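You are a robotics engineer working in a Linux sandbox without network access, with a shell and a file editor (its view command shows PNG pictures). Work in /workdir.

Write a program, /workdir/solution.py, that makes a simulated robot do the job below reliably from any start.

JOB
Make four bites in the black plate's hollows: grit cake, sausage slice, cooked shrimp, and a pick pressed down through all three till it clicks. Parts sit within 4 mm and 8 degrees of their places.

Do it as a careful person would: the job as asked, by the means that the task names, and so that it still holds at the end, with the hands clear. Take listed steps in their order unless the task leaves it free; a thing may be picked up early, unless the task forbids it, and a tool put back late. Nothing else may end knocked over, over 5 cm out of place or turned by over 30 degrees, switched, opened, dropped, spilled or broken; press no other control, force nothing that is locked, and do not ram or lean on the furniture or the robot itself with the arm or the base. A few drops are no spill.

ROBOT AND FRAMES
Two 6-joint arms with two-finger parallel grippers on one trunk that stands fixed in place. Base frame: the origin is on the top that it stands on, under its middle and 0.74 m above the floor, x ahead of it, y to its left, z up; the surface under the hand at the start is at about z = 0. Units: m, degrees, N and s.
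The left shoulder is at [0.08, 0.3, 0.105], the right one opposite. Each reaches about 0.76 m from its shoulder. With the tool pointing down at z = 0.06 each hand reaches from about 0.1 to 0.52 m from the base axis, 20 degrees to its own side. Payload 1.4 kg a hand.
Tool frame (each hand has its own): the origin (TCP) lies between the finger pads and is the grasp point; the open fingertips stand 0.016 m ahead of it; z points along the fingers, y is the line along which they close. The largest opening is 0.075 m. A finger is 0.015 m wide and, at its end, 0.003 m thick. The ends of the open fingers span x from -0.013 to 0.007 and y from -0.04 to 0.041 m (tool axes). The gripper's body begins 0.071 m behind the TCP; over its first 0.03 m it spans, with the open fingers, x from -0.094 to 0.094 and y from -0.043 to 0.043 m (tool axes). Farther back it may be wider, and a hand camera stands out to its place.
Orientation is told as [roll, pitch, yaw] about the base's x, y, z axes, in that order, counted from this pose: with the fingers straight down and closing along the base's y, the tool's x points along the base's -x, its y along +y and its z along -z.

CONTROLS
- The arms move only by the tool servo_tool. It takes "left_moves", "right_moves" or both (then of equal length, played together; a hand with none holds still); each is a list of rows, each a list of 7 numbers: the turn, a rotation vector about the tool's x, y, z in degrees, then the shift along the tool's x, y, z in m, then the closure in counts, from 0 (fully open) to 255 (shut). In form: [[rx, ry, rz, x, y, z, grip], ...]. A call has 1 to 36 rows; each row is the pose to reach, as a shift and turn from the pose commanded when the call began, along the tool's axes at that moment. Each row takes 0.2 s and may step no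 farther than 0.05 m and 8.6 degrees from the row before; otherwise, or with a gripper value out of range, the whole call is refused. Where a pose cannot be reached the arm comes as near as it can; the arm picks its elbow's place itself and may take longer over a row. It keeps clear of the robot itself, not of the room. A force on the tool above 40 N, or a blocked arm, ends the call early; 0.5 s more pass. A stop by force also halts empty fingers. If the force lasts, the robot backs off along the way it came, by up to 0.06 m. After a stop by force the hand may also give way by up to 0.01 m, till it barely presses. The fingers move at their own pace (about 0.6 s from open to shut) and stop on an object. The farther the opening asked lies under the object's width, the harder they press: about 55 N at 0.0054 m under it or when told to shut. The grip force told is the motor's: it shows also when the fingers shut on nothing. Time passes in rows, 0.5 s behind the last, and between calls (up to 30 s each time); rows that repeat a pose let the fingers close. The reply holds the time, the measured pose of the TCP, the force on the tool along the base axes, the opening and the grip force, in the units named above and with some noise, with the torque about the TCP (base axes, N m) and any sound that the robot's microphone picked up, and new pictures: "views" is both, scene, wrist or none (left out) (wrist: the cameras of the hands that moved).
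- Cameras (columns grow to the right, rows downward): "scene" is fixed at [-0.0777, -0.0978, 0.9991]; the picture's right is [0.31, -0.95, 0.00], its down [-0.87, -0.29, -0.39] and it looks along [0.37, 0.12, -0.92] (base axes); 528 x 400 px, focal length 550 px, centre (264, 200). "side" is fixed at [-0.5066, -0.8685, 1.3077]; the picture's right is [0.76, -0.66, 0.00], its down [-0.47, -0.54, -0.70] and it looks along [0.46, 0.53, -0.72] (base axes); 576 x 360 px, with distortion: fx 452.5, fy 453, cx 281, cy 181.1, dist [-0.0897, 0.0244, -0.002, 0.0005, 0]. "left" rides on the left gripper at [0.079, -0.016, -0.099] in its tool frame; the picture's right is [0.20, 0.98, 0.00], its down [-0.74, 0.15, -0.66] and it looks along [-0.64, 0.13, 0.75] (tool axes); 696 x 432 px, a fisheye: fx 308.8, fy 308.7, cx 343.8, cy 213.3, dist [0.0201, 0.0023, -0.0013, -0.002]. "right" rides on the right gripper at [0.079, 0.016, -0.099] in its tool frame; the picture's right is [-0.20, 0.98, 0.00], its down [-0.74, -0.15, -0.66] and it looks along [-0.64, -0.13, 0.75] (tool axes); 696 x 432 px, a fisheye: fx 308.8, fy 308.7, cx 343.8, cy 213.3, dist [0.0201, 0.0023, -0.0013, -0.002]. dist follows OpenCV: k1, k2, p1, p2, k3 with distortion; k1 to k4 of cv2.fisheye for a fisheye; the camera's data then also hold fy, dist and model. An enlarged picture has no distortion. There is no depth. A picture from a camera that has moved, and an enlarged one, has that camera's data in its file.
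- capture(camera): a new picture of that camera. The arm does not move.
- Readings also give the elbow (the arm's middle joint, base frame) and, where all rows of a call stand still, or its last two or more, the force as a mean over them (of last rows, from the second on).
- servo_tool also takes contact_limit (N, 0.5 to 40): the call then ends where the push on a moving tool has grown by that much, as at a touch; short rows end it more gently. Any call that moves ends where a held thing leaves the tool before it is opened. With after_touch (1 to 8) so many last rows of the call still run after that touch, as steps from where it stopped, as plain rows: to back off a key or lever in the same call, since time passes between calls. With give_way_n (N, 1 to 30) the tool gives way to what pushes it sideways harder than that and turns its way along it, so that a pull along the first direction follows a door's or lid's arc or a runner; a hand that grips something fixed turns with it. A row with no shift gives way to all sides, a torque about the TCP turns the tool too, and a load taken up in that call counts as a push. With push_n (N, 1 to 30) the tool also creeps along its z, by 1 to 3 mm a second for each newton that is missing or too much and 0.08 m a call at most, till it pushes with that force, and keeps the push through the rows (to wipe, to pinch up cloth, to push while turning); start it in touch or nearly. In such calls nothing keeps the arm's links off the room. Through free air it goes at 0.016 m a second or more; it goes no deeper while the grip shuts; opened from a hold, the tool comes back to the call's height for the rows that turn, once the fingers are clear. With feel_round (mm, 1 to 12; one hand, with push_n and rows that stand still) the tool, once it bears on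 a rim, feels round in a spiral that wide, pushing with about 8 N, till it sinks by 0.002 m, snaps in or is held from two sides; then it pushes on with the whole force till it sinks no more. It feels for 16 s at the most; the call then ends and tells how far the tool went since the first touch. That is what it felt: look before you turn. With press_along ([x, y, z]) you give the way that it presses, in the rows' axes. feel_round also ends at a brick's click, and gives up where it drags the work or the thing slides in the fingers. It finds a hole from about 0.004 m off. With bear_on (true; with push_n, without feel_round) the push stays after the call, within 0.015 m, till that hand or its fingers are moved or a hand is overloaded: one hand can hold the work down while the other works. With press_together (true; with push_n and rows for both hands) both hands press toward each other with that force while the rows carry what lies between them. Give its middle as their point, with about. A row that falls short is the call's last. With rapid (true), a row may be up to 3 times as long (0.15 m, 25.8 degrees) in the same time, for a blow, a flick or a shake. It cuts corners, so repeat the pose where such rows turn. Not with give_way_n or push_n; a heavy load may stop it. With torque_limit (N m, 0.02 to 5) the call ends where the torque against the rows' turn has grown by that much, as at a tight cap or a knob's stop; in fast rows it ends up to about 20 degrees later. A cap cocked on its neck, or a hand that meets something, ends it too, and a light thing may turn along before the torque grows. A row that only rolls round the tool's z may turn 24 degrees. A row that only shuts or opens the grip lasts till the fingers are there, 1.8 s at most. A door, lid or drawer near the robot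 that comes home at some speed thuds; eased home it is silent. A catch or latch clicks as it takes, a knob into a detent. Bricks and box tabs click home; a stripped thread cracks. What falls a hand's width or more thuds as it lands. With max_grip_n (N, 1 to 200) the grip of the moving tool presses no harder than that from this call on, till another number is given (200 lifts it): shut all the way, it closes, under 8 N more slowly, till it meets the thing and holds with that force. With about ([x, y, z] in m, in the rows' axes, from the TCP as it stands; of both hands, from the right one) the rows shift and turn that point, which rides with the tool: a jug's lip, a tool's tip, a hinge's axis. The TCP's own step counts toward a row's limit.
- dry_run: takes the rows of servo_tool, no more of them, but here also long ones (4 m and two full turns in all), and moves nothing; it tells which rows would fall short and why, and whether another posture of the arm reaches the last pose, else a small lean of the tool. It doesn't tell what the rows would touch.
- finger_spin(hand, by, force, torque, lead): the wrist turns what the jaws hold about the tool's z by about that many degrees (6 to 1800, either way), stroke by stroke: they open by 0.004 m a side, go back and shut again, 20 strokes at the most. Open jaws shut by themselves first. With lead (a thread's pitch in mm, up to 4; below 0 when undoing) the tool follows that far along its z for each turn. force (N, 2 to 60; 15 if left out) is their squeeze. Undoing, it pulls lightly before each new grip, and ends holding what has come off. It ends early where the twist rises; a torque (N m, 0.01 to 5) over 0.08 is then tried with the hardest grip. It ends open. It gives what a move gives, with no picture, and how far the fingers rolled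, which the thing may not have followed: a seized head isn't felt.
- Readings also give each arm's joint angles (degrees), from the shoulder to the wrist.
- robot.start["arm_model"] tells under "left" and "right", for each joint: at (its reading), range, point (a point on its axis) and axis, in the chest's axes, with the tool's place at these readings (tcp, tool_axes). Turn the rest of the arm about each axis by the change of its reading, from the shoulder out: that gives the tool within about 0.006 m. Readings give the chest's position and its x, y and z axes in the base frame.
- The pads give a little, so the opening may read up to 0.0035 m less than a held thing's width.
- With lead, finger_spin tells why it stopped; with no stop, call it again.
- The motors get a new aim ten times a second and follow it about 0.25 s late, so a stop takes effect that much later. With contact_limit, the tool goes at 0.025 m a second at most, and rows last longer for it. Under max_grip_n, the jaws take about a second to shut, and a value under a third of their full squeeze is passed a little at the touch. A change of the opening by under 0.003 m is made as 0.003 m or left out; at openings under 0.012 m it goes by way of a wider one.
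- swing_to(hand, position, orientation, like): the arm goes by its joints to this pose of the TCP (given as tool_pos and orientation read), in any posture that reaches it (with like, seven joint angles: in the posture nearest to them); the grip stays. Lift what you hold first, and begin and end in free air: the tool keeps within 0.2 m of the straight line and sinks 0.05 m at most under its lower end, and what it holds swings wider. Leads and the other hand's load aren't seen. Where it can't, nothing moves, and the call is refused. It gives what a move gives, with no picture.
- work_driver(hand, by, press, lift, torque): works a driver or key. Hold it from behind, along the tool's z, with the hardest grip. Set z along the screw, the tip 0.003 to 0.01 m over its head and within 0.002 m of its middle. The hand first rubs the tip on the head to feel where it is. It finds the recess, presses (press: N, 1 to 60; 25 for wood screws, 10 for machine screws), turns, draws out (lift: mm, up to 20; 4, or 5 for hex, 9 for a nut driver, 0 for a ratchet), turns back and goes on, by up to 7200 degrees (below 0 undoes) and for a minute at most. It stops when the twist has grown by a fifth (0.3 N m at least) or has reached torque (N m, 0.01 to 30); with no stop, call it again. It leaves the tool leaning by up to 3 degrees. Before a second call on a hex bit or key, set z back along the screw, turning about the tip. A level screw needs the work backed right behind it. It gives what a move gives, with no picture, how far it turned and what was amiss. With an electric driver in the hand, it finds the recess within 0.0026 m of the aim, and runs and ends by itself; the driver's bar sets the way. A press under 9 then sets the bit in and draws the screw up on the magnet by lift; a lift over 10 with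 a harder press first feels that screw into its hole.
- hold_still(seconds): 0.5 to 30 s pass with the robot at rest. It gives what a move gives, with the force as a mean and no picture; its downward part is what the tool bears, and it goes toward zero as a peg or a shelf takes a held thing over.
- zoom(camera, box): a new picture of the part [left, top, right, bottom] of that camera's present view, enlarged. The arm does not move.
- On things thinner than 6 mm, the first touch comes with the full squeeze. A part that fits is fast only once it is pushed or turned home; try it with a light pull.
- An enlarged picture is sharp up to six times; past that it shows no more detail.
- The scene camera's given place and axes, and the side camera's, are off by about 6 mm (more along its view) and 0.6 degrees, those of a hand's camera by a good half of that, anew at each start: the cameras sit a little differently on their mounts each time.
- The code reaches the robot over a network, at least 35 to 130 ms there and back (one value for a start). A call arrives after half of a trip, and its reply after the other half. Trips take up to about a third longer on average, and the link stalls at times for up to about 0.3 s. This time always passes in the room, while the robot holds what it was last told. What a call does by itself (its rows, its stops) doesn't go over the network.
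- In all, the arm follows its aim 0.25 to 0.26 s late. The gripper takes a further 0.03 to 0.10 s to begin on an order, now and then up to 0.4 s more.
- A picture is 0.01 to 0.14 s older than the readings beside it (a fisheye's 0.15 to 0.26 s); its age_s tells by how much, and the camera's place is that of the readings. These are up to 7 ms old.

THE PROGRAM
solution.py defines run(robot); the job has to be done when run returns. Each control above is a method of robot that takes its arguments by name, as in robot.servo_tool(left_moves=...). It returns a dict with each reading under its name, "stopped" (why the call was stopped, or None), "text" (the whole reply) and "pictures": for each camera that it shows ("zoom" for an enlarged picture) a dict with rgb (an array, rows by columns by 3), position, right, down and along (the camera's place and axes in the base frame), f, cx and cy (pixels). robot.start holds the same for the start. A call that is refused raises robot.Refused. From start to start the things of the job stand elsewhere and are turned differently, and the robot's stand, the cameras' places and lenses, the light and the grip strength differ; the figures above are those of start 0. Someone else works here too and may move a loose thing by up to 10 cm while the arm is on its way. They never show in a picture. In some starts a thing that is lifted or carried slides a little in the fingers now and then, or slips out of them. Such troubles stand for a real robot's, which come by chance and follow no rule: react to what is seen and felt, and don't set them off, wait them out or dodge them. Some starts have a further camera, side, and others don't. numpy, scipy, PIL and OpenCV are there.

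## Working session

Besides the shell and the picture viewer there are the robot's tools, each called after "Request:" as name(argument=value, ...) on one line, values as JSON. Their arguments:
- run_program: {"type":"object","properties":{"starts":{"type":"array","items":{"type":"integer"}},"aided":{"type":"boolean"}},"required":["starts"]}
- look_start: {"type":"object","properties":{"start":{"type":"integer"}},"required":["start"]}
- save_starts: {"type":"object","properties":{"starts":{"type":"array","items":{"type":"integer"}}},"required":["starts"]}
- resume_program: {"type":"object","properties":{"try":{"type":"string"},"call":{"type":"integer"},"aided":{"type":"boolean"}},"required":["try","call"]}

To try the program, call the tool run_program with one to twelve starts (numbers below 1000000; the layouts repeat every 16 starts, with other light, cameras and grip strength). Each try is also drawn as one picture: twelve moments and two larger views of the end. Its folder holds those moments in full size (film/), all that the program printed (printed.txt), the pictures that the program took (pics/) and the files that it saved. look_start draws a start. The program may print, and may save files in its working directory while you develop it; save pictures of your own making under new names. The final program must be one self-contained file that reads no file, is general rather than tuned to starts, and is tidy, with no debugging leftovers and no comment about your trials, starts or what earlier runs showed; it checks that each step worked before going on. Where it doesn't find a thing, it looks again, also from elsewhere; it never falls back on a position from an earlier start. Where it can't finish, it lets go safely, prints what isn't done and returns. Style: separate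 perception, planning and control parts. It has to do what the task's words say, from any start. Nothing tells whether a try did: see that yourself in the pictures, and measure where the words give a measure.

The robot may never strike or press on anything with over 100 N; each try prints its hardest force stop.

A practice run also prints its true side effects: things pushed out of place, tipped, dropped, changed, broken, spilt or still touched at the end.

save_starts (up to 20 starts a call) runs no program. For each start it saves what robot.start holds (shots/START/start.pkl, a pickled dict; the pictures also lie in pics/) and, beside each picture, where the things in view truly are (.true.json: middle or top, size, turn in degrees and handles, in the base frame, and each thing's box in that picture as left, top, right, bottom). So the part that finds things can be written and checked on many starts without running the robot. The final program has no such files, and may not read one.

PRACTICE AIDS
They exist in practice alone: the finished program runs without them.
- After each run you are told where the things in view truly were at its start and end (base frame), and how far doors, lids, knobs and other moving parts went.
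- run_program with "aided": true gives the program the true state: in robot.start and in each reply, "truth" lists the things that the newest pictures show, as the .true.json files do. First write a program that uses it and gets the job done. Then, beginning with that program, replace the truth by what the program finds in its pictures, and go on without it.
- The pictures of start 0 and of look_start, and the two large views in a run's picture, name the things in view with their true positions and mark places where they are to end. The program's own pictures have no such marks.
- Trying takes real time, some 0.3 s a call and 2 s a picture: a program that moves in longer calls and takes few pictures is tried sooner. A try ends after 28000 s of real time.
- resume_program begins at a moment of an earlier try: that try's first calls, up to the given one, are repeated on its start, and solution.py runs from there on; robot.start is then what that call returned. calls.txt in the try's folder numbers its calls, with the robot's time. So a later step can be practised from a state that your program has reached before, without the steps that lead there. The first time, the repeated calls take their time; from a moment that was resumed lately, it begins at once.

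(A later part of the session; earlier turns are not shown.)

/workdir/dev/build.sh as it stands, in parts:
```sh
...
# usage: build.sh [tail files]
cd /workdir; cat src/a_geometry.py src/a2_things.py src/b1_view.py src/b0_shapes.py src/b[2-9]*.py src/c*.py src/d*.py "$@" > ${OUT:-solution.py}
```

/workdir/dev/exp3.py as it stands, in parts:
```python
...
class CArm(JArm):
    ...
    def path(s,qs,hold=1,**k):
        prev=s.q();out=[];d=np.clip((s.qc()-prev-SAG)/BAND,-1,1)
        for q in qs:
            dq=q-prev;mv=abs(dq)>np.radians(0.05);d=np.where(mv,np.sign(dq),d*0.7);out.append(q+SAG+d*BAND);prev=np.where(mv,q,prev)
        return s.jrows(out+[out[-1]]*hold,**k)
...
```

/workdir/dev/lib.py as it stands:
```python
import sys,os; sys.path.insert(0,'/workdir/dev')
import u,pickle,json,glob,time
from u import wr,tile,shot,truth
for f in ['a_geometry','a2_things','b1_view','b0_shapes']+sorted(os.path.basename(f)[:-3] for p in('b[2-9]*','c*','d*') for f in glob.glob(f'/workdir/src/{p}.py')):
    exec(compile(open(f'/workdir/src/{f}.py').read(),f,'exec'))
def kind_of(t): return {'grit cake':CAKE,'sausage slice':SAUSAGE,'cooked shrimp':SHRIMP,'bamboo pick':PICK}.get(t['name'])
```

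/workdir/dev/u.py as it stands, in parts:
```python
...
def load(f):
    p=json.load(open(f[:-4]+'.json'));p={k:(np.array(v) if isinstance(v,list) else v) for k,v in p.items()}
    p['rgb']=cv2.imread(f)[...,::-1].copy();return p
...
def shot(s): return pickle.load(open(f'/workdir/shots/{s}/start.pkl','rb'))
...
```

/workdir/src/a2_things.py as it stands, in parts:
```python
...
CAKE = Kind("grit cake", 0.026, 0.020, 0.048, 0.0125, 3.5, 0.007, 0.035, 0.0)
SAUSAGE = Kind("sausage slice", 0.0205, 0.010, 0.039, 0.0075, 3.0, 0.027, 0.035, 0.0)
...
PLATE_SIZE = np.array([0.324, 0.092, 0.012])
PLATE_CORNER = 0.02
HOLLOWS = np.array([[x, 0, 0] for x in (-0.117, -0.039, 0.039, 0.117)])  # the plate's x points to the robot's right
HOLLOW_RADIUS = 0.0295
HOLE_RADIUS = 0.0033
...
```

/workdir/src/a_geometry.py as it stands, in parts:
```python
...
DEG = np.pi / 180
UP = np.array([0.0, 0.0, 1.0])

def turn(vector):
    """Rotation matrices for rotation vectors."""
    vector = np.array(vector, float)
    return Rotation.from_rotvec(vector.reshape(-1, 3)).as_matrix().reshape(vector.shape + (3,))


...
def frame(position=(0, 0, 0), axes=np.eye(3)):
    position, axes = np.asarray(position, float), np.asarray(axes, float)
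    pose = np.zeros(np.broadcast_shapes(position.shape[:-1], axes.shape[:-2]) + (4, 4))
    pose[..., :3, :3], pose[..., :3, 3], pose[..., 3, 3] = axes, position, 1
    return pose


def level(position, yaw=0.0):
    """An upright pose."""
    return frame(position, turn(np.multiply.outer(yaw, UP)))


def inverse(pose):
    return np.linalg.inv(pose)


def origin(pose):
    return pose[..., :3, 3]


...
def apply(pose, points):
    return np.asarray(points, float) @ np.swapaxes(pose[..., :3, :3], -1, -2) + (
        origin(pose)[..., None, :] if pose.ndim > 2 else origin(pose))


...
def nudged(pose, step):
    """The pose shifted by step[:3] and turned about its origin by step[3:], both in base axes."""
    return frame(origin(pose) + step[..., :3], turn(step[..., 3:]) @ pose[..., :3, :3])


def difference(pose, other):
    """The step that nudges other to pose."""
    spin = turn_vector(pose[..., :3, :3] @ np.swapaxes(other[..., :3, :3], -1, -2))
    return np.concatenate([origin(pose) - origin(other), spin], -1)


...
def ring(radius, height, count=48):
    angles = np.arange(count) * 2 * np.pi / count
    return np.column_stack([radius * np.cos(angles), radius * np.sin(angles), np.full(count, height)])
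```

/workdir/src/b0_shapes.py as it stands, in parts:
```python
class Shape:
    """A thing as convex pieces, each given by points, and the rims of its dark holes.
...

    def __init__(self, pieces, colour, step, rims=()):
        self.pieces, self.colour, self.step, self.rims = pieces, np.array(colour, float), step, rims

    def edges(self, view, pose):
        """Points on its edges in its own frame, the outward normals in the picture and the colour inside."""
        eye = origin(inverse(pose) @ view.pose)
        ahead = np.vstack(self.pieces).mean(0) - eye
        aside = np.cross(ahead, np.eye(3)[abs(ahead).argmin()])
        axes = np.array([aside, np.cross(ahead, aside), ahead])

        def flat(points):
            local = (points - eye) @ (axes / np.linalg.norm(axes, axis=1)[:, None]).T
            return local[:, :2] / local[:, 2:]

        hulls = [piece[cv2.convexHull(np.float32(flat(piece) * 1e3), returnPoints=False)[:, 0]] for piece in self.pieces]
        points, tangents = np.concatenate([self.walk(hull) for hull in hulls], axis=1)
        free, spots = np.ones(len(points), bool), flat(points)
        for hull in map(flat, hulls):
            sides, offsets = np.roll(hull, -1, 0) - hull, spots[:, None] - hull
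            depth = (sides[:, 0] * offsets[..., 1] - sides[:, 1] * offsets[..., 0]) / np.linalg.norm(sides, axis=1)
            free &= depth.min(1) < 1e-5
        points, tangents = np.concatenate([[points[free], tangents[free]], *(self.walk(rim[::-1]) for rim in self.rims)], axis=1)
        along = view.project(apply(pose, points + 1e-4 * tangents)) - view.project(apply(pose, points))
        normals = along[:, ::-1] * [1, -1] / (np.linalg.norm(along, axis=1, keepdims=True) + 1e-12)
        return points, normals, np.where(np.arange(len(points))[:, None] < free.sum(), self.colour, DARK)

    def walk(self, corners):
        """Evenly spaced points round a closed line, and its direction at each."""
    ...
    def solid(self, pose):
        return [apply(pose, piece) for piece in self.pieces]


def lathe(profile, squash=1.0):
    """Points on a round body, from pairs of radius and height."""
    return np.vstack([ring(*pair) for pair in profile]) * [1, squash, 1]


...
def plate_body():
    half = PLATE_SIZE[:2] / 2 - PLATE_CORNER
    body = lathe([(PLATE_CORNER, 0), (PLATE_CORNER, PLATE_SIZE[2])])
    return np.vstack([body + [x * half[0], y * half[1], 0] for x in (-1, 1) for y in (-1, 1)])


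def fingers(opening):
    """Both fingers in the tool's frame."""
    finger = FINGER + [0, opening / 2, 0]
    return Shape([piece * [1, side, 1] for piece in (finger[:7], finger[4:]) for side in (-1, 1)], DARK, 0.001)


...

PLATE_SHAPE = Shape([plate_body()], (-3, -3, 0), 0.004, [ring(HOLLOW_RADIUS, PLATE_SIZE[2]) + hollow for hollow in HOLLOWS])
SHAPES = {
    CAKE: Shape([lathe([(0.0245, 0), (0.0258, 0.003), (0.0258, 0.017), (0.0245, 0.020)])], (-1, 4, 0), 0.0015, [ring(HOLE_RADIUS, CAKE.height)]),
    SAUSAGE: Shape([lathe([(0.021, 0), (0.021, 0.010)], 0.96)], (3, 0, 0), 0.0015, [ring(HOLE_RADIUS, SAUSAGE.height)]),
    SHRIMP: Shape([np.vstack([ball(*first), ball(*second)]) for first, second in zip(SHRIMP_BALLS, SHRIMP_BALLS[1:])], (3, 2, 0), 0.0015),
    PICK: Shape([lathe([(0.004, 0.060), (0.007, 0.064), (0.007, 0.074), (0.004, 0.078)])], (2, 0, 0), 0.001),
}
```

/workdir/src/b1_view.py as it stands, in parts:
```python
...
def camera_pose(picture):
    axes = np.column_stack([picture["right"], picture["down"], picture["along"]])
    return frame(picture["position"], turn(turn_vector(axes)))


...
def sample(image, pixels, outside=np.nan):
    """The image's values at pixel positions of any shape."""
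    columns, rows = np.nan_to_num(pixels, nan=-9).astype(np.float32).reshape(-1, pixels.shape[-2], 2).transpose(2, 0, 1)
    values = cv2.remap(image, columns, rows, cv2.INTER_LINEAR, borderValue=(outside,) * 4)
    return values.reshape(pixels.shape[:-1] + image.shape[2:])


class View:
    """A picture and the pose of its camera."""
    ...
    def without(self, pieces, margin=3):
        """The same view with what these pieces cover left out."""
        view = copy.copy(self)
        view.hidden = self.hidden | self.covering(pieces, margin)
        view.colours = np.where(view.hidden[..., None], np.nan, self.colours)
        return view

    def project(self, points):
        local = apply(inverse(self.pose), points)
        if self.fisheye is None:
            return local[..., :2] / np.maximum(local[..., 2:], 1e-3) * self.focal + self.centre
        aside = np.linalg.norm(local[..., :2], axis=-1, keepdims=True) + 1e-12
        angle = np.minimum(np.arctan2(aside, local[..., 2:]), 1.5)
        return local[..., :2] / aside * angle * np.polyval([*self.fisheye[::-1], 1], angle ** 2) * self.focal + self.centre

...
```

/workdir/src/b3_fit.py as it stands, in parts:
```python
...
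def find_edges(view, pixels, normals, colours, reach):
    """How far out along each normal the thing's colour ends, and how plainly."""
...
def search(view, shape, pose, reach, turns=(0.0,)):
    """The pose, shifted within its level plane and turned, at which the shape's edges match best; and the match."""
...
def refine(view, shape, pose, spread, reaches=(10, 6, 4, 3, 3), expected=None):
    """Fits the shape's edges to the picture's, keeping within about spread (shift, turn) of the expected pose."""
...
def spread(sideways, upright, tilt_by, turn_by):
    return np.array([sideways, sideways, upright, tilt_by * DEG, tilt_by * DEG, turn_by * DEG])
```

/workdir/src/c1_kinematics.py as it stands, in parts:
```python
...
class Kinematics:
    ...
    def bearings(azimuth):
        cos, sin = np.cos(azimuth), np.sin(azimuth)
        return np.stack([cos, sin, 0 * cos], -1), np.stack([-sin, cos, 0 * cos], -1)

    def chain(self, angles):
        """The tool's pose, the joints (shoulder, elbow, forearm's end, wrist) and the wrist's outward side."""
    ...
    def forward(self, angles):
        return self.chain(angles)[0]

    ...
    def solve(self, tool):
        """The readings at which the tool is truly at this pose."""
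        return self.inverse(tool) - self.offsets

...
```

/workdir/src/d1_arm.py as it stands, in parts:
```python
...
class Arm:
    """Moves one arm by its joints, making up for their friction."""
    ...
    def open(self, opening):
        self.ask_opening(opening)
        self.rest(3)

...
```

View /workdir/tmp/a.png

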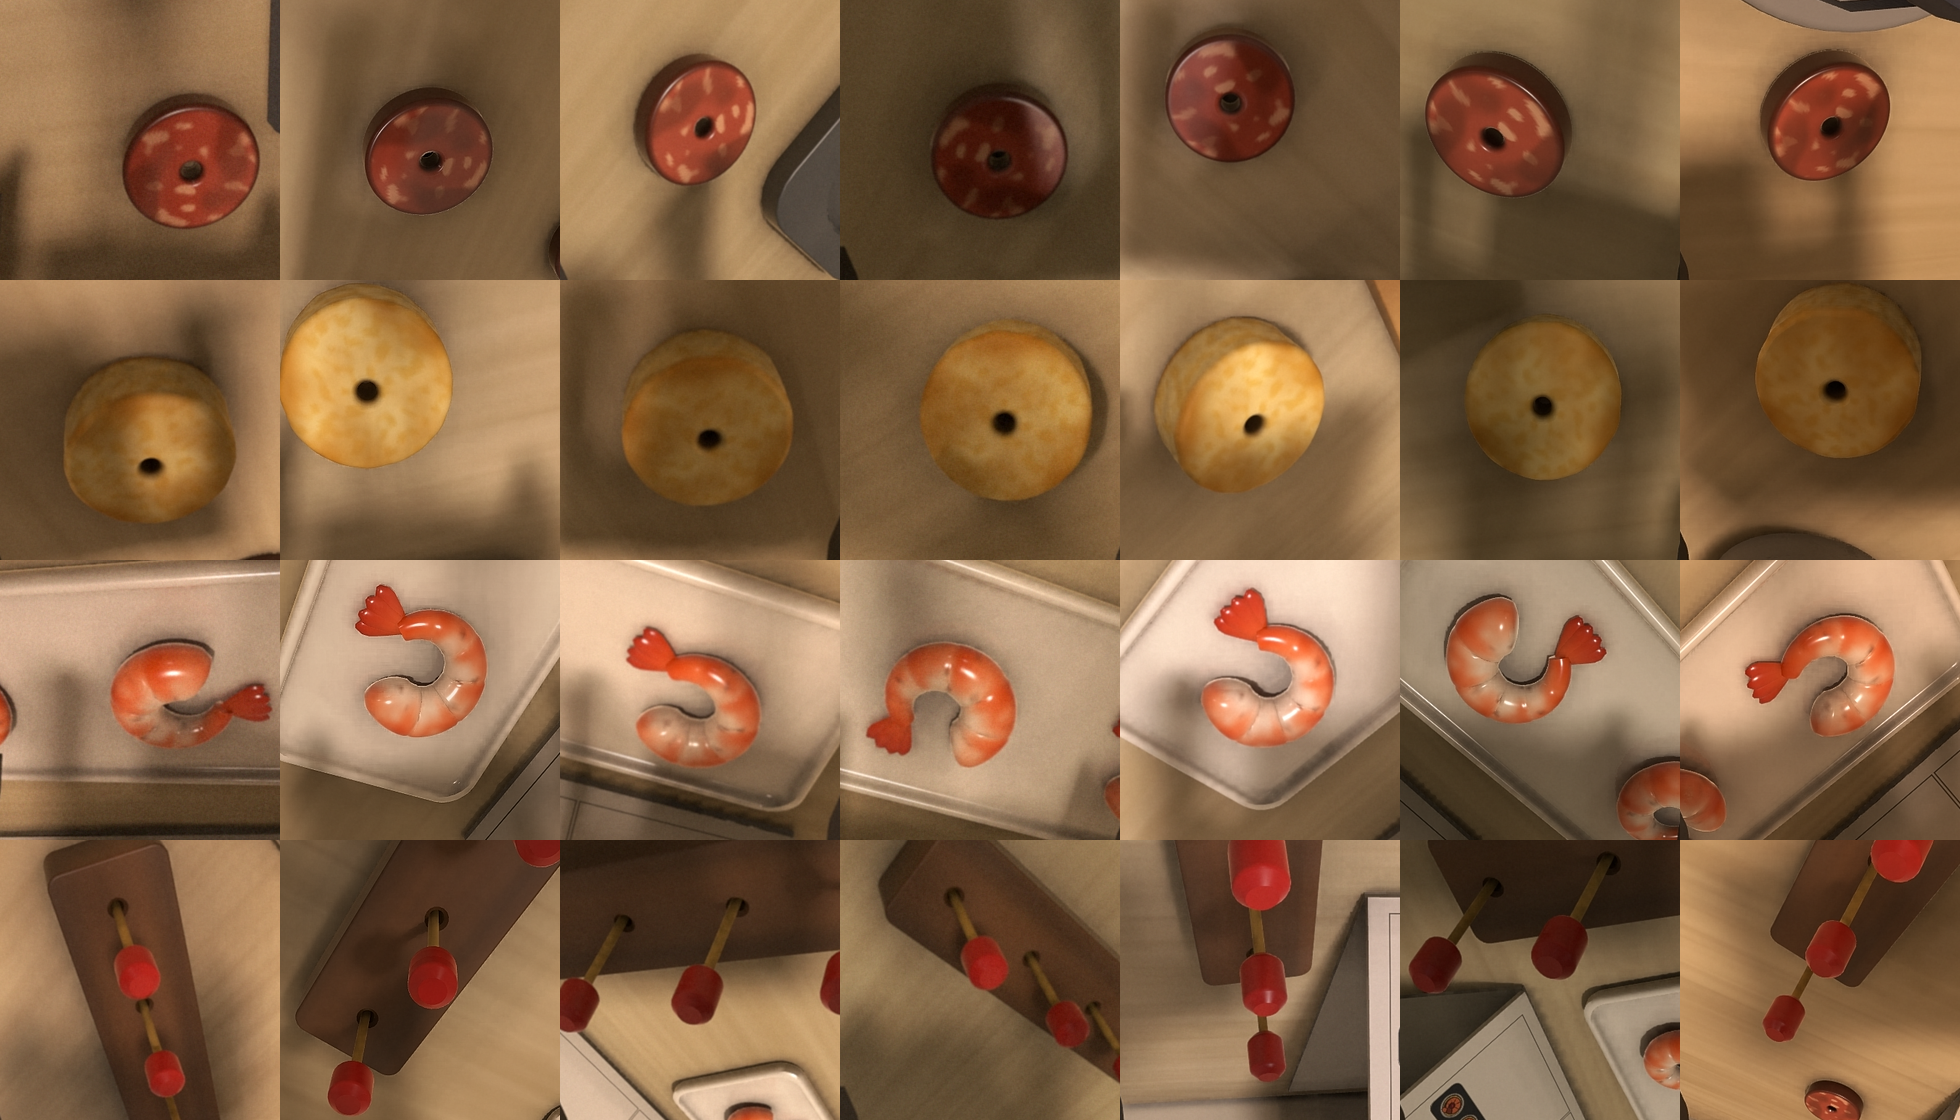

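```bash
cd /workdir; python - <<'E'
s=open('src/b0_shapes.py').read()
s=s.replace('''    def __init__(self, pieces, colour, step, rims=()):
        self.pieces, self.colour, self.step, self.rims = pieces, np.array(colour, float), step, rims
''','''    def __init__(self, pieces, colour, step, rims=(), above=-1.0):
        self.pieces, self.colour, self.step, self.rims, self.above = pieces, np.array(colour, float), step, rims, above
''').replace("free, spots = np.ones(len(points), bool), flat(points)","free, spots = points[:, 2] > self.above, flat(points)")
s=s.replace("*(self.walk(rim[::-1]) for rim in self.rims)], axis=1)","*([rim, np.cross(rim - rim.mean(0), UP)] for rim in self.rims)], axis=1)")
s=s.replace("PLATE_SHAPE = Shape([plate_body()], (-3, -3, 0), 0.004, [ring(HOLLOW_RADIUS, PLATE_SIZE[2]) + hollow for hollow in HOLLOWS])",
"PLATE_OUTLINE = Shape([plate_body()], (-3, -3, 0), 0.004)\nPLATE_SHAPE = Shape([plate_body()], (-3, -3, 0), 0.003, [ring(HOLLOW_RADIUS, PLATE_SIZE[2]) + hollow for hollow in HOLLOWS], 0.011)")
s=s.replace("lathe([(0.021, 0), (0.021, 0.010)], 0.96)","lathe([(0.0205, 0.0085), (0.020, 0.010)], 0.96)")
open('src/b0_shapes.py','w').write(s)
E
cat > tmp/cal2.py <<'E'
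import sys; sys.path.insert(0,"/workdir/dev")
from lib import *
cv2.setNumThreads(1)
U=np.array([1e3,1e3,1e3,1/DEG,1/DEG,1/DEG])
def soften(W,at,noise):
    # weights with the arm's own noise (about point at) added
    C=np.linalg.inv(W.T@W+np.eye(6)*1e-2);A=np.eye(6);A[:3,3:]=-np.cross(np.eye(3),at).T*-1*-1
    A[:3,3:]=np.array([np.cross(e,-at) for e in np.eye(3)]).T
    return np.linalg.cholesky(np.linalg.inv(C+A@np.diag(noise**2)@A.T)).T
def bundle(K,M,O,model,sig,nz=(.0004,.15)):
    n=len(sig)
    Ws=[soften(o['W'],o['p']-origin(o['true']),spread(nz[0],nz[0],nz[1],nz[1])) for o in O];Q=np.array([o['q'] for o in O]);way=np.array([o['way'] for o in O])
    rel=np.array([o['rel'] for o in O]);TT=np.array([o['true'] for o in O]);isp=np.array([o['tag']=='plate' for o in O])
    def err(x):
        tool=model(K,Q,way,x[:n]);T=TT.copy();T[isp]=nudged(T[isp],np.r_[x[n+6:n+8],0,0,0,x[n+8]])
        return tool@nudged(np.eye(4),x[n:n+6])@M@rel,T
    def f(x):
        d=difference(*err(x));r=np.einsum('nij,nj->ni',Ws,d);k=np.linalg.norm(r,axis=1,keepdims=True)+1e-9
        return np.r_[(r*np.sqrt(np.log1p((k/4)**2))*4/k).ravel(),x/np.r_[sig,[.0003]*3,[.3*DEG]*3,.0003,.0003,.3*DEG]]
    r=least_squares(f,np.zeros(n+9),x_scale=0.01);return r,err(r.x)
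def m0(K,Q,way,x): return K.forward(Q+x[:6])
if __name__=='__main__':
 for run in sys.argv[1:]:
  L=pickle.load(open(f'runs/{run}/log.pkl','rb'));T=L[-1]['T'];C=pickle.load(open(f'tmp/cal_{run}.pkl','rb'));out={}
  class R: start=L[0]['start']
  for h in('left','right'):
    K=Arm(R,h).kinematics;Z=[l for l in L[2:-1] if l['h']==h];M,M0,plate=C[h]['M'],C[h]['M0'],C[h]['plate'];sh=fingers(0.075)
    for l in Z:l['q']=K.inverse(camera_pose(l['zoom'])@inverse(M0))
    def view(l,key,x):
        tool=K.forward(l['q']+x[:6]);return View(l[key],tool@M,True).without(sh.solid(tool))
    def obs(l,v,f,true): return dict(q=l['q'],way=l['way'],rel=inverse(v.pose)@f.pose,W=f.weights,true=true,p=l['p'],tag=l['tag'],support=f.support,l={k:l[k] for k in('angles','reply')})
    x=np.zeros(6)
    for rnd in range(3):
        O=[]
        for l in Z:
            if l['tag']!='plate':continue
            v=view(l,'fish' if rnd<2 else 'zoom',x)
            if rnd==0: f=refine(v,PLATE_OUTLINE,search(v,PLATE_OUTLINE,plate,0.05,np.array([-6,-3,0,3,6])*DEG)[0],spread(.02,.02,3,3),(30,20,12,8,5),plate)
            else: f=refine(v,PLATE_SHAPE,plate,spread(.004,.004,1,1),(12,8,5,3,3) if rnd==1 else (8,5,3,3))
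            O.append(obs(l,v,f,plate))
        r,(A,B)=bundle(K,M,O,m0,[2*DEG]*6,(.002,.6) if rnd==0 else (.0005,.2));x=r.x
        at=frame([apply(inverse(plate),o['p']) for o in O]);d=difference(A@at,B@at)*U
        print(run,h,rnd,(x[:6]/DEG).round(1),'rms',np.sqrt((d**2).mean(0)).round(2),'sup %.2f'%np.mean([o['support'] for o in O]))
    for l in Z:
        k=kind_of({'name':l['tag']})
        if k not in(CAKE,SAUSAGE):continue
        t=min([t for t in T if t['name']==l['tag']],key=lambda t:np.linalg.norm(t['centre']-l['p']));true=level([*t['centre'][:2],0],t['yaw']*DEG)
        v=view(l,'zoom',x);p,m=search(v,SHAPES[k],true,0.025);f=refine(v,SHAPES[k],p,spread(.01,.01,.3,.1))
        print('   ',k.name[:4],'%.2f %.2f'%(m,f.support),(difference(f.pose,true)*U)[:3].round(1),(l['q']/DEG).round())
        if f.support>0.5:O.append(obs(l,v,f,true))
    out[h]=dict(M=M,M0=M0,O=O,x=x)
  pickle.dump(out,open(f'tmp/cal2_{run}.pkl','wb'))
E
(python tmp/cal2.py 017_start1 018_start2 018_start4 > tmp/o1.txt &) ; time python tmp/cal2.py 017_start0 017_start7 018_start12 018_start15 > tmp/o2.txt; head -60 tmp/o2.txt; grep rms tmp/o1.txt
```

```text
017_start0 left 0 [-2.1 -1.8  1.3 -1.9  1.   0.7] rms [7.72 6.57 4.35 0.7  2.44 0.34] sup 0.84
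017_start0 left 1 [-1.6 -0.6  0.3 -1.8  0.2 -0.3] rms [1.87 0.89 1.89 0.28 0.76 0.22] sup 0.84
017_start0 left 2 [-1.7 -0.7  0.6 -2.   0.4 -0.4] rms [1.87 0.99 1.91 0.35 0.65 0.28] sup 0.71
    grit 0.72 0.88 [11.8  6.9  3.3] [-126.  -21.  114.   85.    1.  -43.]
    grit 0.71 0.89 [11.6  6.6  2.6] [-126.  -21.  119.   79.    0.  -41.]
    grit 0.68 0.88 [7.6 5.3 1.3] [-91. -24. 119.  72.   4. -74.]
    grit 0.75 0.89 [1.3 5.7 1.6] [-71. -10. 111.  69.  -1.  26.]
    saus 0.59 0.86 [-5.5  6.1  6.7] [-74.  20.  76.  66.  -0.  12.]
    saus 0.57 0.78 [-3.7  8.9  7.7] [-79.  19.  84.  58.   1. -22.]
    saus 0.65 0.90 [1.9 6.6 6.2] [-63. -20. 117.  86.   1.  39.]
    saus 0.65 0.84 [2.  4.6 6.3] [-62. -15. 119.  84.   2.  45.]
    grit 0.73 0.89 [ 4.1  1.1 -0.5] [-22. -21. 115.  81.   1. -66.]
    grit 0.74 0.90 [2.3 0.7 1. ] [-18.  -4. 108.  83.  -1. -57.]
    saus 0.64 0.85 [ 3.8 -4.7  4.2] [ 14.   1. 101.  64.   2. -73.]
    saus 0.67 0.89 [ 4.1 -5.   3.3] [ 14.   3. 104.  58.   2. -78.]
    grit 0.75 0.88 [ 4.4 -2.5  0.3] [ 17. -20. 114.  85.   0. -71.]
    grit 0.74 0.89 [ 8.7 -7.6 -1.2] [ 46. -28. 123.  75.  -3.  53.]
017_start0 right 0 [ 0.5 -1.1  1.7 -0.3 -0.7 -0.6] rms [5.11 2.24 2.33 0.6  2.44 0.56] sup 0.87
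017_start0 right 1 [-0.6 -0.1  0.5  0.3  0.7 -0.3] rms [0.81 1.33 0.68 0.3  0.53 0.19] sup 0.86
017_start0 right 2 [-0.5 -0.   0.5  0.3  0.5 -0.2] rms [0.89 1.   0.96 0.5  0.5  0.22] sup 0.71
    saus 0.68 0.81 [ 0.  -2.3  6.3] [ 76. -25. 121.  70.  -3.  60.]
    saus 0.63 0.87 [-2.6 -3.8  7.1] [ 66.   4. 102.  78.   0.  19.]
    grit 0.63 0.85 [-2.1  0.8  4.5] [81.  2. 98. 54.  0. -2.]
    grit 0.58 0.86 [-1.6  0.5  4. ] [82. 16. 83. 66. -0. -1.]
017_start7 left 0 [-0.3 -1.6  1.5 -0.2  0.2 -0.3] rms [4.73 9.59 3.24 0.58 2.38 0.29] sup 0.84
017_start7 left 1 [ 0.5 -0.  -0.1  0.6 -1.  -0.9] rms [0.89 0.82 0.84 0.22 0.69 0.21] sup 0.85
017_start7 left 2 [ 0.5 -0.1 -0.1  0.6 -0.9 -0.9] rms [0.92 0.9  0.85 0.33 0.49 0.25] sup 0.72
    grit 0.72 0.88 [-2.7 -0.3  4. ] [-72.  30.  59.  93.   0.  22.]
    grit 0.67 0.90 [-1.7 -0.4  3.9] [-67.  -2. 109.  51.  -3.  53.]
    saus 0.67 0.84 [1.5 1.2 7.6] [-73.  19.  80.  67.   2. -82.]
    saus 0.61 0.89 [-3.3  2.1  7.8] [-63.  33.  61.  76.  -0.  29.]
    grit 0.69 0.90 [ 0.7 -0.7  3.7] [-72.  -5. 104.  74.   2. -69.]
    grit 0.68 0.89 [1.1 0.3 3. ] [-70.  -2. 104.  70.   1. -52.]
    grit 0.76 0.88 [-2.8 -1.1  1.7] [  5. -12. 109.  74.  -2.  55.]
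    grit 0.73 0.89 [-3.1  1.7  2. ] [-13.   3.  99.  79.  -0. -47.]
    saus 0.56 0.87 [-6.8  2.7  7.7] [ -5. -14. 114.  87.  -1. -37.]
    saus 0.62 0.85 [-4.6 -3.4  6.4] [ 18. -14. 118.  85.   2.  63.]
    saus 0.59 0.81 [-3.9  3.6  4.2] [  1.  17.  88.  49.   3. -75.]
    saus 0.65 0.90 [-4.4 -0.8  3.2] [14. 23. 81. 52. -2. 62.]
    grit 0.73 0.89 [-3.6  2.4  2.6] [  7.  -9. 109.  66.   3. -71.]
    grit 0.74 0.88 [-5.5 -0.3  2.5] [21. 26. 73. 91.  0. 22.]
017_start7 right 0 [ 1.2 -2.1  2.9 -1.4 -1.8 -2.7] rms [4.43 4.16 6.49 0.53 2.28 0.54] sup 0.86
017_start7 right 1 [-0.1 -0.   0.3  0.3  0.1 -2.8] rms [1.   1.12 1.62 0.24 0.99 0.25] sup 0.85
017_start7 right 2 [-0.  -0.1  0.4  0.2 -0.1 -2.7] rms [0.75 1.39 2.22 0.36 0.53 0.32] sup 0.71
    saus 0.69 0.88 [-4.   0.2  2. ] [ 35. -32. 131.  52.   8. -63.]
    saus 0.64 0.84 [ 0.8 -3.7  6.1] [58.  9. 96. 80.  1. 71.]
    grit 0.74 0.88 [-2.2  0.2  3.1] [ 62.   5.  95.  62.   3. -73.]
    grit 0.60 0.89 [-1.4 -3.1  6. ] [ 68.  41.  47.  96.  -0. -14.]
    grit 0.70 0.87 [ 2.3 -0.7  2.5] [ 81. -12. 110.  67.  -3.  64.]
    grit 0.67 0.89 [ 1.  -3.9  5.5] [74. 16. 85. 83. -0. 20.]
018_start12 left 0 [ 2.   2.6 -1.3  3.6  2.7 -4.8] rms [2.88 3.67 3.24 1.96 2.56 0.52] sup 0.87
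018_start12 left 1 [ 2.   2.1 -0.8  3.4  2.8 -3.9] rms [1.76 2.02 2.53 0.48 0.46 0.29] sup 0.85
018_start12 left 2 [ 1.9  1.9 -0.5  3.2  2.9 -3.9] rms [1.85 1.95 2.54 0.7  0.49 0.35] sup 0.75
    saus 0.68 0.90 [4.5 2.3 5.6] [-70.  21.  78.  57.  -2.  60.]
    saus 0.64 0.87 [1.6 1.6 4.3] [-71.  23.  80.  53.  -2.  55.]
    grit 0.69 0.89 [-11.5  12.3   3.9] [-17. -18. 113.  88.  -1. -36.]
    grit 0.67 0.87 [-14.6  13.8   2.9] [  6. -17. 117.  87.   2.  62.]
    saus 0.19 0.31 [-30.2  20.6  14.4] [  3.  22.  77.  58.   2. -47.]
    saus 0.06 0.10 [-10.5  24.1   2.3] [13. 50. 32. 96. -0. 80.]
    grit 0.73 0.90 [-15.4  21.7  -2.7] [11. 13. 83. 79. -0. 25.]
017_start1 left 0 [-0.1 -0.1  0.8  1.9  3.5  1.1] rms [5.39 5.04 2.18 0.47 1.91 0.46] sup 0.86
017_start1 left 1 [ 0.8  1.1 -0.6  2.7  2.1  1.1] rms [1.19 0.79 1.48 0.39 0.7  0.26] sup 0.81
017_start1 left 2 [ 0.7  1.2 -0.6  2.8  2.3  1.2] rms [1.3  0.77 1.51 0.29 0.5  0.3 ] sup 0.74
017_start1 right 0 [ 1.1 -0.6  0.4 -0.3 -1.6 -0.7] rms [5.3  4.4  4.15 0.45 2.07 0.37] sup 0.88
017_start1 right 1 [ 0.5  0.3 -0.3 -0.  -0.9 -0.2] rms [1.18 0.78 1.09 0.16 0.81 0.23] sup 0.86
017_start1 right 2 [ 0.6  0.1  0.1 -0.4 -1.  -0.1] rms [1.23 0.88 1.65 0.32 0.58 0.29] sup 0.76
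018_start2 left 0 [-0.8 -1.6  1.6 -0.1  2.2 -0.3] rms [4.74 5.61 2.8  0.87 2.08 0.3 ] sup 0.85
018_start2 left 1 [-0.3  0.7 -0.4  1.1  1.8 -0.8] rms [2.16 3.43 1.94 0.39 0.68 0.31] sup 0.83
018_start2 left 2 [-0.4  0.8 -0.4  1.2  1.8 -0.7] rms [2.32 3.4  1.7  0.6  0.42 0.36] sup 0.71
018_start2 right 0 [ 1.3  0.2  0.2 -1.1 -2.2 -0.8] rms [3.21 2.74 1.72 0.63 2.53 0.37] sup 0.87
018_start2 right 1 [ 1.   0.2  0.4 -1.4 -1.7 -0.2] rms [1.15 1.16 0.75 0.17 0.69 0.17] sup 0.85
018_start2 right 2 [ 1.2  0.5  0.1 -1.2 -2.1  0.2] rms [1.07 1.19 0.68 0.19 0.8  0.15] sup 0.71
018_start4 left 0 [-1.4 -1.5  2.8 -2.   2.5  5.8] rms [4.71 2.58 3.19 0.73 2.84 0.61] sup 0.86
018_start4 left 1 [-0.6 -0.2  0.7 -0.7  0.8  5.4] rms [1.2  1.2  1.42 0.29 1.31 0.27] sup 0.85
018_start4 left 2 [-0.7 -0.2  1.  -0.9  1.1  5.2] rms [1.14 0.78 1.43 0.35 0.81 0.32] sup 0.73
018_start4 right 0 [ 1.3 -1.5  0.9 -0.8 -0.6  2.6] rms [2.75 2.37 2.14 0.7  2.55 0.46] sup 0.86
018_start4 right 1 [ 0.8 -0.2  0.  -0.4 -0.1  3. ] rms [0.89 0.92 0.92 0.29 0.76 0.17] sup 0.86
018_start4 right 2 [ 0.9 -0.7  0.5 -0.8 -0.2  3.1] rms [0.88 0.92 0.99 0.5  0.71 0.29] sup 0.75
real	0m19.776s
user	0m18.854s
sys	0m0.635s
```

```bash
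cd /workdir; cat > tmp/t2.py <<'E'
import sys; sys.path.insert(0,"/workdir/dev")
from lib import *
cv2.setNumThreads(1)
rows={'zoom':[],'fish':[]};prof={'far':[],'near':[],'side':[]}
for f in sorted(glob.glob('tmp/cal2_*.pkl')):
    run=f[9:-4];L=pickle.load(open(f'runs/{run}/log.pkl','rb'));C=pickle.load(open(f,'rb'))
    for h in C:
        Z=[l for l in L[2:-1] if l['h']==h and l['tag']=='plate'];M=C[h]['M']
        for l,o in zip(Z,C[h]['O']):
          for key in rows:
            v=View(l[key],M,True).without(fingers(0.075).pieces);P=M@o['rel'];v.pose=inverse(P)@M;P=np.eye(4)
            p,n,c=PLATE_SHAPE.edges(v,P);px=v.project(p);off,st=find_edges(v,px,n,c,3);ok=st>0.25
            mo=lambda d:np.sum((v.project(p+1e-5*d)-px)*n,-1)/1e-5
            J=np.sum((v.project(apply(nudged(P,1e-5*np.eye(6)),p))-px)*n,-1).T/1e-5
            rim=c[:,2]!=0;hc=HOLLOWS[abs(p[:,:1]-HOLLOWS[:,0]).argmin(1)];rad=(p-hc)*[1,1,0];rad/=np.linalg.norm(rad,axis=1)[:,None]
            cor=(abs(p[:,0])>0.142)&(abs(p[:,1])>0.026);cn=(abs(p)-[0.142,0.026,0])*[1,1,0]*np.sign(p)/0.02
            toc=(origin(v.pose)-hc)*[1,1,0];toc/=np.linalg.norm(toc,axis=1)[:,None];fac=np.sum(toc*rad,1)
            S=np.column_stack([mo(np.sign(p)*[1,0,0])*~rim,mo(np.sign(p)*[0,1,0])*~rim,mo(cn-np.sign(p)*[1,1,0])*(cor&~rim),mo(rad)*rim*(fac<-.3),mo(rad)*rim*(abs(fac)<=.3),mo(rad)*rim*(fac>.3),mo(UP)*~rim])
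            rows[key].append((J[ok],S[ok],off[ok]))
            if key=='zoom':
                for nm,m in(('far',fac<-.8),('near',fac>.8),('side',abs(fac)<.2)):
                    m=m&rim
                    g=sample(v.rgb.mean(2),v.project(p[m][:,None]+rad[m][:,None]*np.arange(-7,4.1,0.5)[:,None]*1e-3));prof[nm]+=list(g/g[:,-1:])
for key in rows:
  x=np.zeros(7);W=[np.ones(len(r[2])) for r in rows[key]]
  for it in range(10):
    A=np.eye(7)*1e4;b=np.zeros(7);res=[]
    for k,(J,S,o) in enumerate(rows[key]):
        w=W[k][:,None];Pj=np.linalg.solve(J.T@(J*w)+np.eye(6)*100,(J*w).T);S2=S-J@(Pj@S);o2=o-J@(Pj@o);A+=S2.T@(S2*w);b+=S2.T@(o2*W[k]);r=o2-S2@x;W[k]=1/(1+(r/0.5)**2);res.append(r)
    x=np.linalg.solve(A,b)
  print(key,'dL dW dCorner rim(far,side,near) z',x*1e3,np.percentile(abs(np.concatenate(res)),[50,90]))
print(np.arange(-7,4.1,0.5))
for k in prof: print(k,np.nanmedian(prof[k],0).round(2))
E
python tmp/t2.py
```

```text
zoom dL dW dCorner rim(far,side,near) z [-0.191 -0.201  0.175  0.028 -0.025 -0.075 -0.444] [0.369 2.795]
fish dL dW dCorner rim(far,side,near) z [-0.233 -0.211  0.203 -1.11  -0.12  -0.243  0.485] [0.203 1.042]
[-7.  -6.5 -6.  -5.5 -5.  -4.5 -4.  -3.5 -3.  -2.5 -2.  -1.5 -1.  -0.5  0.   0.5  1.   1.5  2.   2.5  3.   3.5  4. ]
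far [0.84 0.83 0.81 0.76 0.63 0.43 0.33 0.31 0.33 0.44 0.69 0.82 0.84 0.84 0.86 0.94 0.99 1.   1.   1.   1.   1.   1.  ]
near [0.95 0.95 0.95 0.94 0.94 0.93 0.93 0.92 0.91 0.91 0.9  0.9  0.87 0.76 0.92 1.   1.   1.   1.   1.   1.   1.   1.  ]
side [0.91 0.9  0.89 0.88 0.86 0.85 0.83 0.81 0.71 0.59 0.63 0.7  0.73 0.74 0.85 0.99 1.   1.   1.   1.   1.   1.   1.  ]
```

```bash
cd /workdir; python - <<'E'
s=open('src/b0_shapes.py').read()
s=s.replace('''        points, tangents = np.concatenate([[points[free], tangents[free]], *([rim, np.cross(rim - rim.mean(0), UP)] for rim in self.rims)], axis=1)
''','''        points, tangents = points[free], tangents[free]
        for rim, least, most in self.rims:
            outward = unit(rim - rim.mean(0))
            facing = np.sum(outward * unit(eye - rim), axis=1)
            shown = (facing > least) & (facing < most)
            points, tangents = np.vstack([points, rim[shown]]), np.vstack([tangents, np.cross(outward[shown], UP)])
''')
s=s.replace("(axes / np.linalg.norm(axes, axis=1)[:, None]).T","unit(axes).T").replace("along[:, ::-1] * [1, -1] / (np.linalg.norm(along, axis=1, keepdims=True) + 1e-12)","unit(along[:, ::-1] * [1, -1])")
s=s.replace("lathe([(PLATE_CORNER, 0), (PLATE_CORNER, PLATE_SIZE[2])])","lathe([(PLATE_CORNER, 0), (PLATE_CORNER, 0.0108), (PLATE_CORNER - 0.001, PLATE_SIZE[2])])")
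s=s.replace("[ring(HOLLOW_RADIUS, PLATE_SIZE[2]) + hollow for hollow in HOLLOWS], 0.011)","""[
    rim for hollow in HOLLOWS
    for rim in ((ring(0.0295, 0.012) + hollow, -0.15, 1), (ring(0.0275, 0.0115) + hollow, -1, -0.3))], 0.01)""")
s=s.replace("[ring(HOLE_RADIUS, CAKE.height)]","[(ring(HOLE_RADIUS, CAKE.height), -1, 1)]").replace("[ring(HOLE_RADIUS, SAUSAGE.height)]","[(ring(HOLE_RADIUS, SAUSAGE.height), -1, 1)]")
s=s.replace("lathe([(0.0205, 0.0085), (0.020, 0.010)], 0.96)","lathe([(0.021, 0.0088), (0.0205, 0.010)], 0.96)")
open('src/b0_shapes.py','w').write(s)
s=open('src/a_geometry.py').read()
s=s.replace('''def turn(vector):''','''def unit(vectors):
    return vectors / (np.linalg.norm(vectors, axis=-1, keepdims=True) + 1e-12)


def turn(vector):''')
open('src/a_geometry.py','w').write(s)
s=open('tmp/t2.py').read()
s=s.replace("mo(rad)*rim*(fac<-.3),mo(rad)*rim*(abs(fac)<=.3),mo(rad)*rim*(fac>.3)","mo(rad)*rim*(p[:,2]<0.0118),mo(UP)*rim*(p[:,2]<0.0118),mo(rad)*rim*(p[:,2]>0.0118)").replace("rim(far,side,near)","inner r, inner z, outer r")
s=s[:s.index("print(np.arange(-7")]
open('tmp/t2.py','w').write(s)
E
(python tmp/cal2.py 017_start1 018_start2 018_start4 > tmp/o1.txt &) ; python tmp/cal2.py 017_start0 017_start7 018_start12 018_start15 > tmp/o2.txt; cat tmp/o1.txt tmp/o2.txt| grep ' 2 .*rms'; python tmp/t2.py
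```

```text
017_start1 left 2 [ 0.9  1.4 -0.7  2.8  2.   1.2] rms [1.17 0.84 1.07 0.29 0.28 0.24] sup 0.84
017_start1 right 2 [ 0.4  0.3 -0.  -0.3 -0.8 -0.2] rms [0.97 0.7  0.87 0.18 0.43 0.24] sup 0.85
018_start2 left 2 [-0.3  1.2 -0.6  1.2  1.8 -0.6] rms [2.38 3.48 2.05 0.41 0.22 0.21] sup 0.84
018_start2 right 2 [ 1.   0.2  0.7 -1.7 -1.8 -0.2] rms [1.03 0.94 0.73 0.07 0.39 0.18] sup 0.86
018_start4 left 2 [-0.6 -0.1  0.8 -0.9  0.9  5.6] rms [1.04 1.07 1.37 0.27 0.73 0.27] sup 0.85
018_start4 right 2 [ 0.9 -0.1  0.2 -0.6 -0.1  3.2] rms [0.77 0.85 0.71 0.28 0.42 0.2 ] sup 0.85
017_start0 left 2 [-1.6 -0.4  0.3 -1.8  0.2 -0.4] rms [1.59 0.84 1.58 0.23 0.49 0.26] sup 0.83
017_start0 right 2 [-0.6  0.2  0.4  0.3  0.7 -0.3] rms [0.76 1.14 0.62 0.25 0.18 0.18] sup 0.86
017_start7 left 2 [ 0.6  0.3 -0.4  0.8 -1.1 -0.8] rms [0.81 0.76 0.51 0.21 0.23 0.17] sup 0.83
017_start7 right 2 [-0.1  0.2  0.3  0.2  0.1 -2.8] rms [0.64 0.79 1.24 0.19 0.38 0.22] sup 0.84
018_start12 left 2 [ 2.   2.  -0.4  3.   2.9 -3.7] rms [1.68 2.13 2.52 0.45 0.4  0.29] sup 0.84
018_start12 right 2 [ 0.7 -0.1  0.4 -0.6 -0.8 -0.1] rms [0.9  0.53 0.79 0.15 0.28 0.16] sup 0.85
018_start15 left 2 [-1.9  0.5 -0.4 -0.9  2.4 -2.2] rms [0.7  0.74 0.64 0.17 0.69 0.26] sup 0.84
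018_start15 right 2 [-0.6  1.2 -0.5  1.5  0.   4.5] rms [0.87 0.8  0.31 0.15 0.25 0.16] sup 0.85
zoom dL dW dCorner inner r, inner z, outer r z [-0.111 -0.096  0.29   0.387 -0.845 -0.044  0.296] [0.125 0.468]
fish dL dW dCorner inner r, inner z, outer r z [-0.032 -0.031  0.444  0.858 -0.601 -0.112  0.48 ] [0.183 0.871]
```

```bash
cd /workdir; sed -i 's/ring(0.0275, 0.0115)/ring(0.0279, 0.0107)/; s/(PLATE_CORNER, 0.0108), (PLATE_CORNER - 0.001, PLATE_SIZE\[2\])/(PLATE_CORNER, 0.011), (PLATE_CORNER - 0.001, PLATE_SIZE[2])/' src/b0_shapes.py; sed -i 's/PLATE_CORNER = 0.02$/PLATE_CORNER = 0.0203/' src/a2_things.py
sed -i "s/(8,5,3,3))/(12,8,5,3,3))/; s/true,0.025)/true,0.035)/" tmp/cal2.py
(python tmp/cal2.py 017_start1 018_start2 018_start4 > tmp/o1.txt &) ; python tmp/cal2.py 017_start0 017_start7 018_start12 018_start15 > tmp/o2.txt
cat > tmp/cal3.py <<'E'
import sys; sys.path.insert(0,"/workdir/tmp")
from cal2 import *
D=[]
for f in sorted(glob.glob('tmp/cal2_*.pkl')):
    C=pickle.load(open(f,'rb'))
    class R: start=shot(int(f[:-4].split('start')[1]))
    for h in C: D.append((f[13:-4]+h[0],Arm(R,h).kinematics,C[h]['M'],C[h]['O']))
def grav(K,Q):
    tool,j,_=K.chain(Q);out,ac=K.bearings(Q[:,0]);ms=[(j[1],1.0),(j[2],0.9),(j[3],0.4),(apply(tool,[[-0.03,0,-0.1]])[:,0],0.8)]
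    tq=lambda p,ax,m:sum(np.sum(np.cross(c-p,[0,0,-9.8*w])*ax,-1) for c,w in m)
    z=tool[:,:3,2];ya=unit(np.cross(j[3]-j[2],ac))
    return np.column_stack([0*Q[:,0],tq(j[0],ac,ms),tq(j[1],ac,ms[1:]),tq(j[2],ac,ms[2:]),tq(j[3],ya,ms[3:]),tq(j[3],z,ms[3:])])
Qm=np.array([0,0,95,70,0,0])*DEG
def links(K,Q,way,x):
    K=copy.copy(K);K.links=K.links+x[6:9];K.shoulder=K.shoulder+x[9:11];K.hand=K.hand+x[11:14];return K.forward(Q+x[:6])
def base(K,Q,way,x):
    B=frame(K.base);return nudged(B,np.r_[x[6:11],0])@inverse(B)@K.forward(Q+x[:6])
MODELS={'off':(m0,[]),'gain':(lambda K,Q,w,x:K.forward(Q+x[:6]+x[6:12]*(Q-Qm)),[.03]*6),
'back':(lambda K,Q,w,x:K.forward(Q+x[:6]+x[6:12]*w),[.5*DEG]*6),
'grav':(lambda K,Q,w,x:K.forward(Q+x[:6]+x[6:12]*grav(K,Q)),[1*DEG]*6),
'links':(links,[.004]*8),'base':(base,[.005]*3+[1.5*DEG]*2),
'harm':(lambda K,Q,w,x:K.forward(Q+x[:6]+x[6:12]*np.sin(Q)+x[12:18]*np.cos(Q)),[1*DEG]*12)}
def test(name,show=False):
    m,sig=MODELS[name];cs=[];E=[]
    for n,K,M,O in D:
        r,(A,B)=bundle(K,M,O,m,[2*DEG]*6+sig);cs.append(r.cost/len(O))
        at=inverse(B)@frame([o['p'] for o in O]);d=difference(A@at,B@at)*U;E+=[(o['tag'][:4],*e) for o,e in zip(O,d)]
        if show: print('  ',n,(r.x[:6]/DEG).round(1),(r.x[6:-9]/np.where(np.array(sig)<0.008,1e-3,DEG)).round(2))
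    print(name,'%.2f'%np.mean(cs),np.round(cs,1))
    if show:
      for t in('plat','grit','saus'):
        e=np.array([x[1:] for x in E if x[0]==t]);print('    ',t,np.median(e,0).round(2),np.percentile(abs(e),68,axis=0).round(2),np.percentile(abs(e),95,axis=0).round(2))
if __name__=='__main__':
  for name in MODELS: test(name)
E
python tmp/cal3.py
```

```text
off 12.04 [15.9  6.5 18.2  8.5  8.4  7.4 33.9  5.2 11.7  4.4 20.9  7.9  9.8  9.9]
gain 8.77 [13.   4.9 15.6  7.   6.9  5.9 17.7  4.   8.   2.7 12.7  7.2  8.6  8.6]
back 10.54 [15.5  4.8 16.4  6.9  7.2  6.  32.5  3.5 11.1  1.8 18.5  5.5  9.   8.9]
grav 10.82 [15.   5.  17.4  6.9  7.1  5.4 32.9  3.8 10.5  3.4 19.3  7.2  9.   8.5]
links 10.13 [14.9  5.  16.9  5.8  7.1  4.8 27.2  4.1 10.   2.9 19.   7.   8.4  8.8]
base 4.51 [4.7 4.1 4.6 4.7 4.8 4.4 6.4 2.9 3.7 2.8 5.6 5.3 4.9 4.3]
harm 8.53 [12.7  4.8 15.3  6.9  6.8  5.6 17.3  3.8  7.5  2.6 12.8  7.1  7.7  8.2]
```

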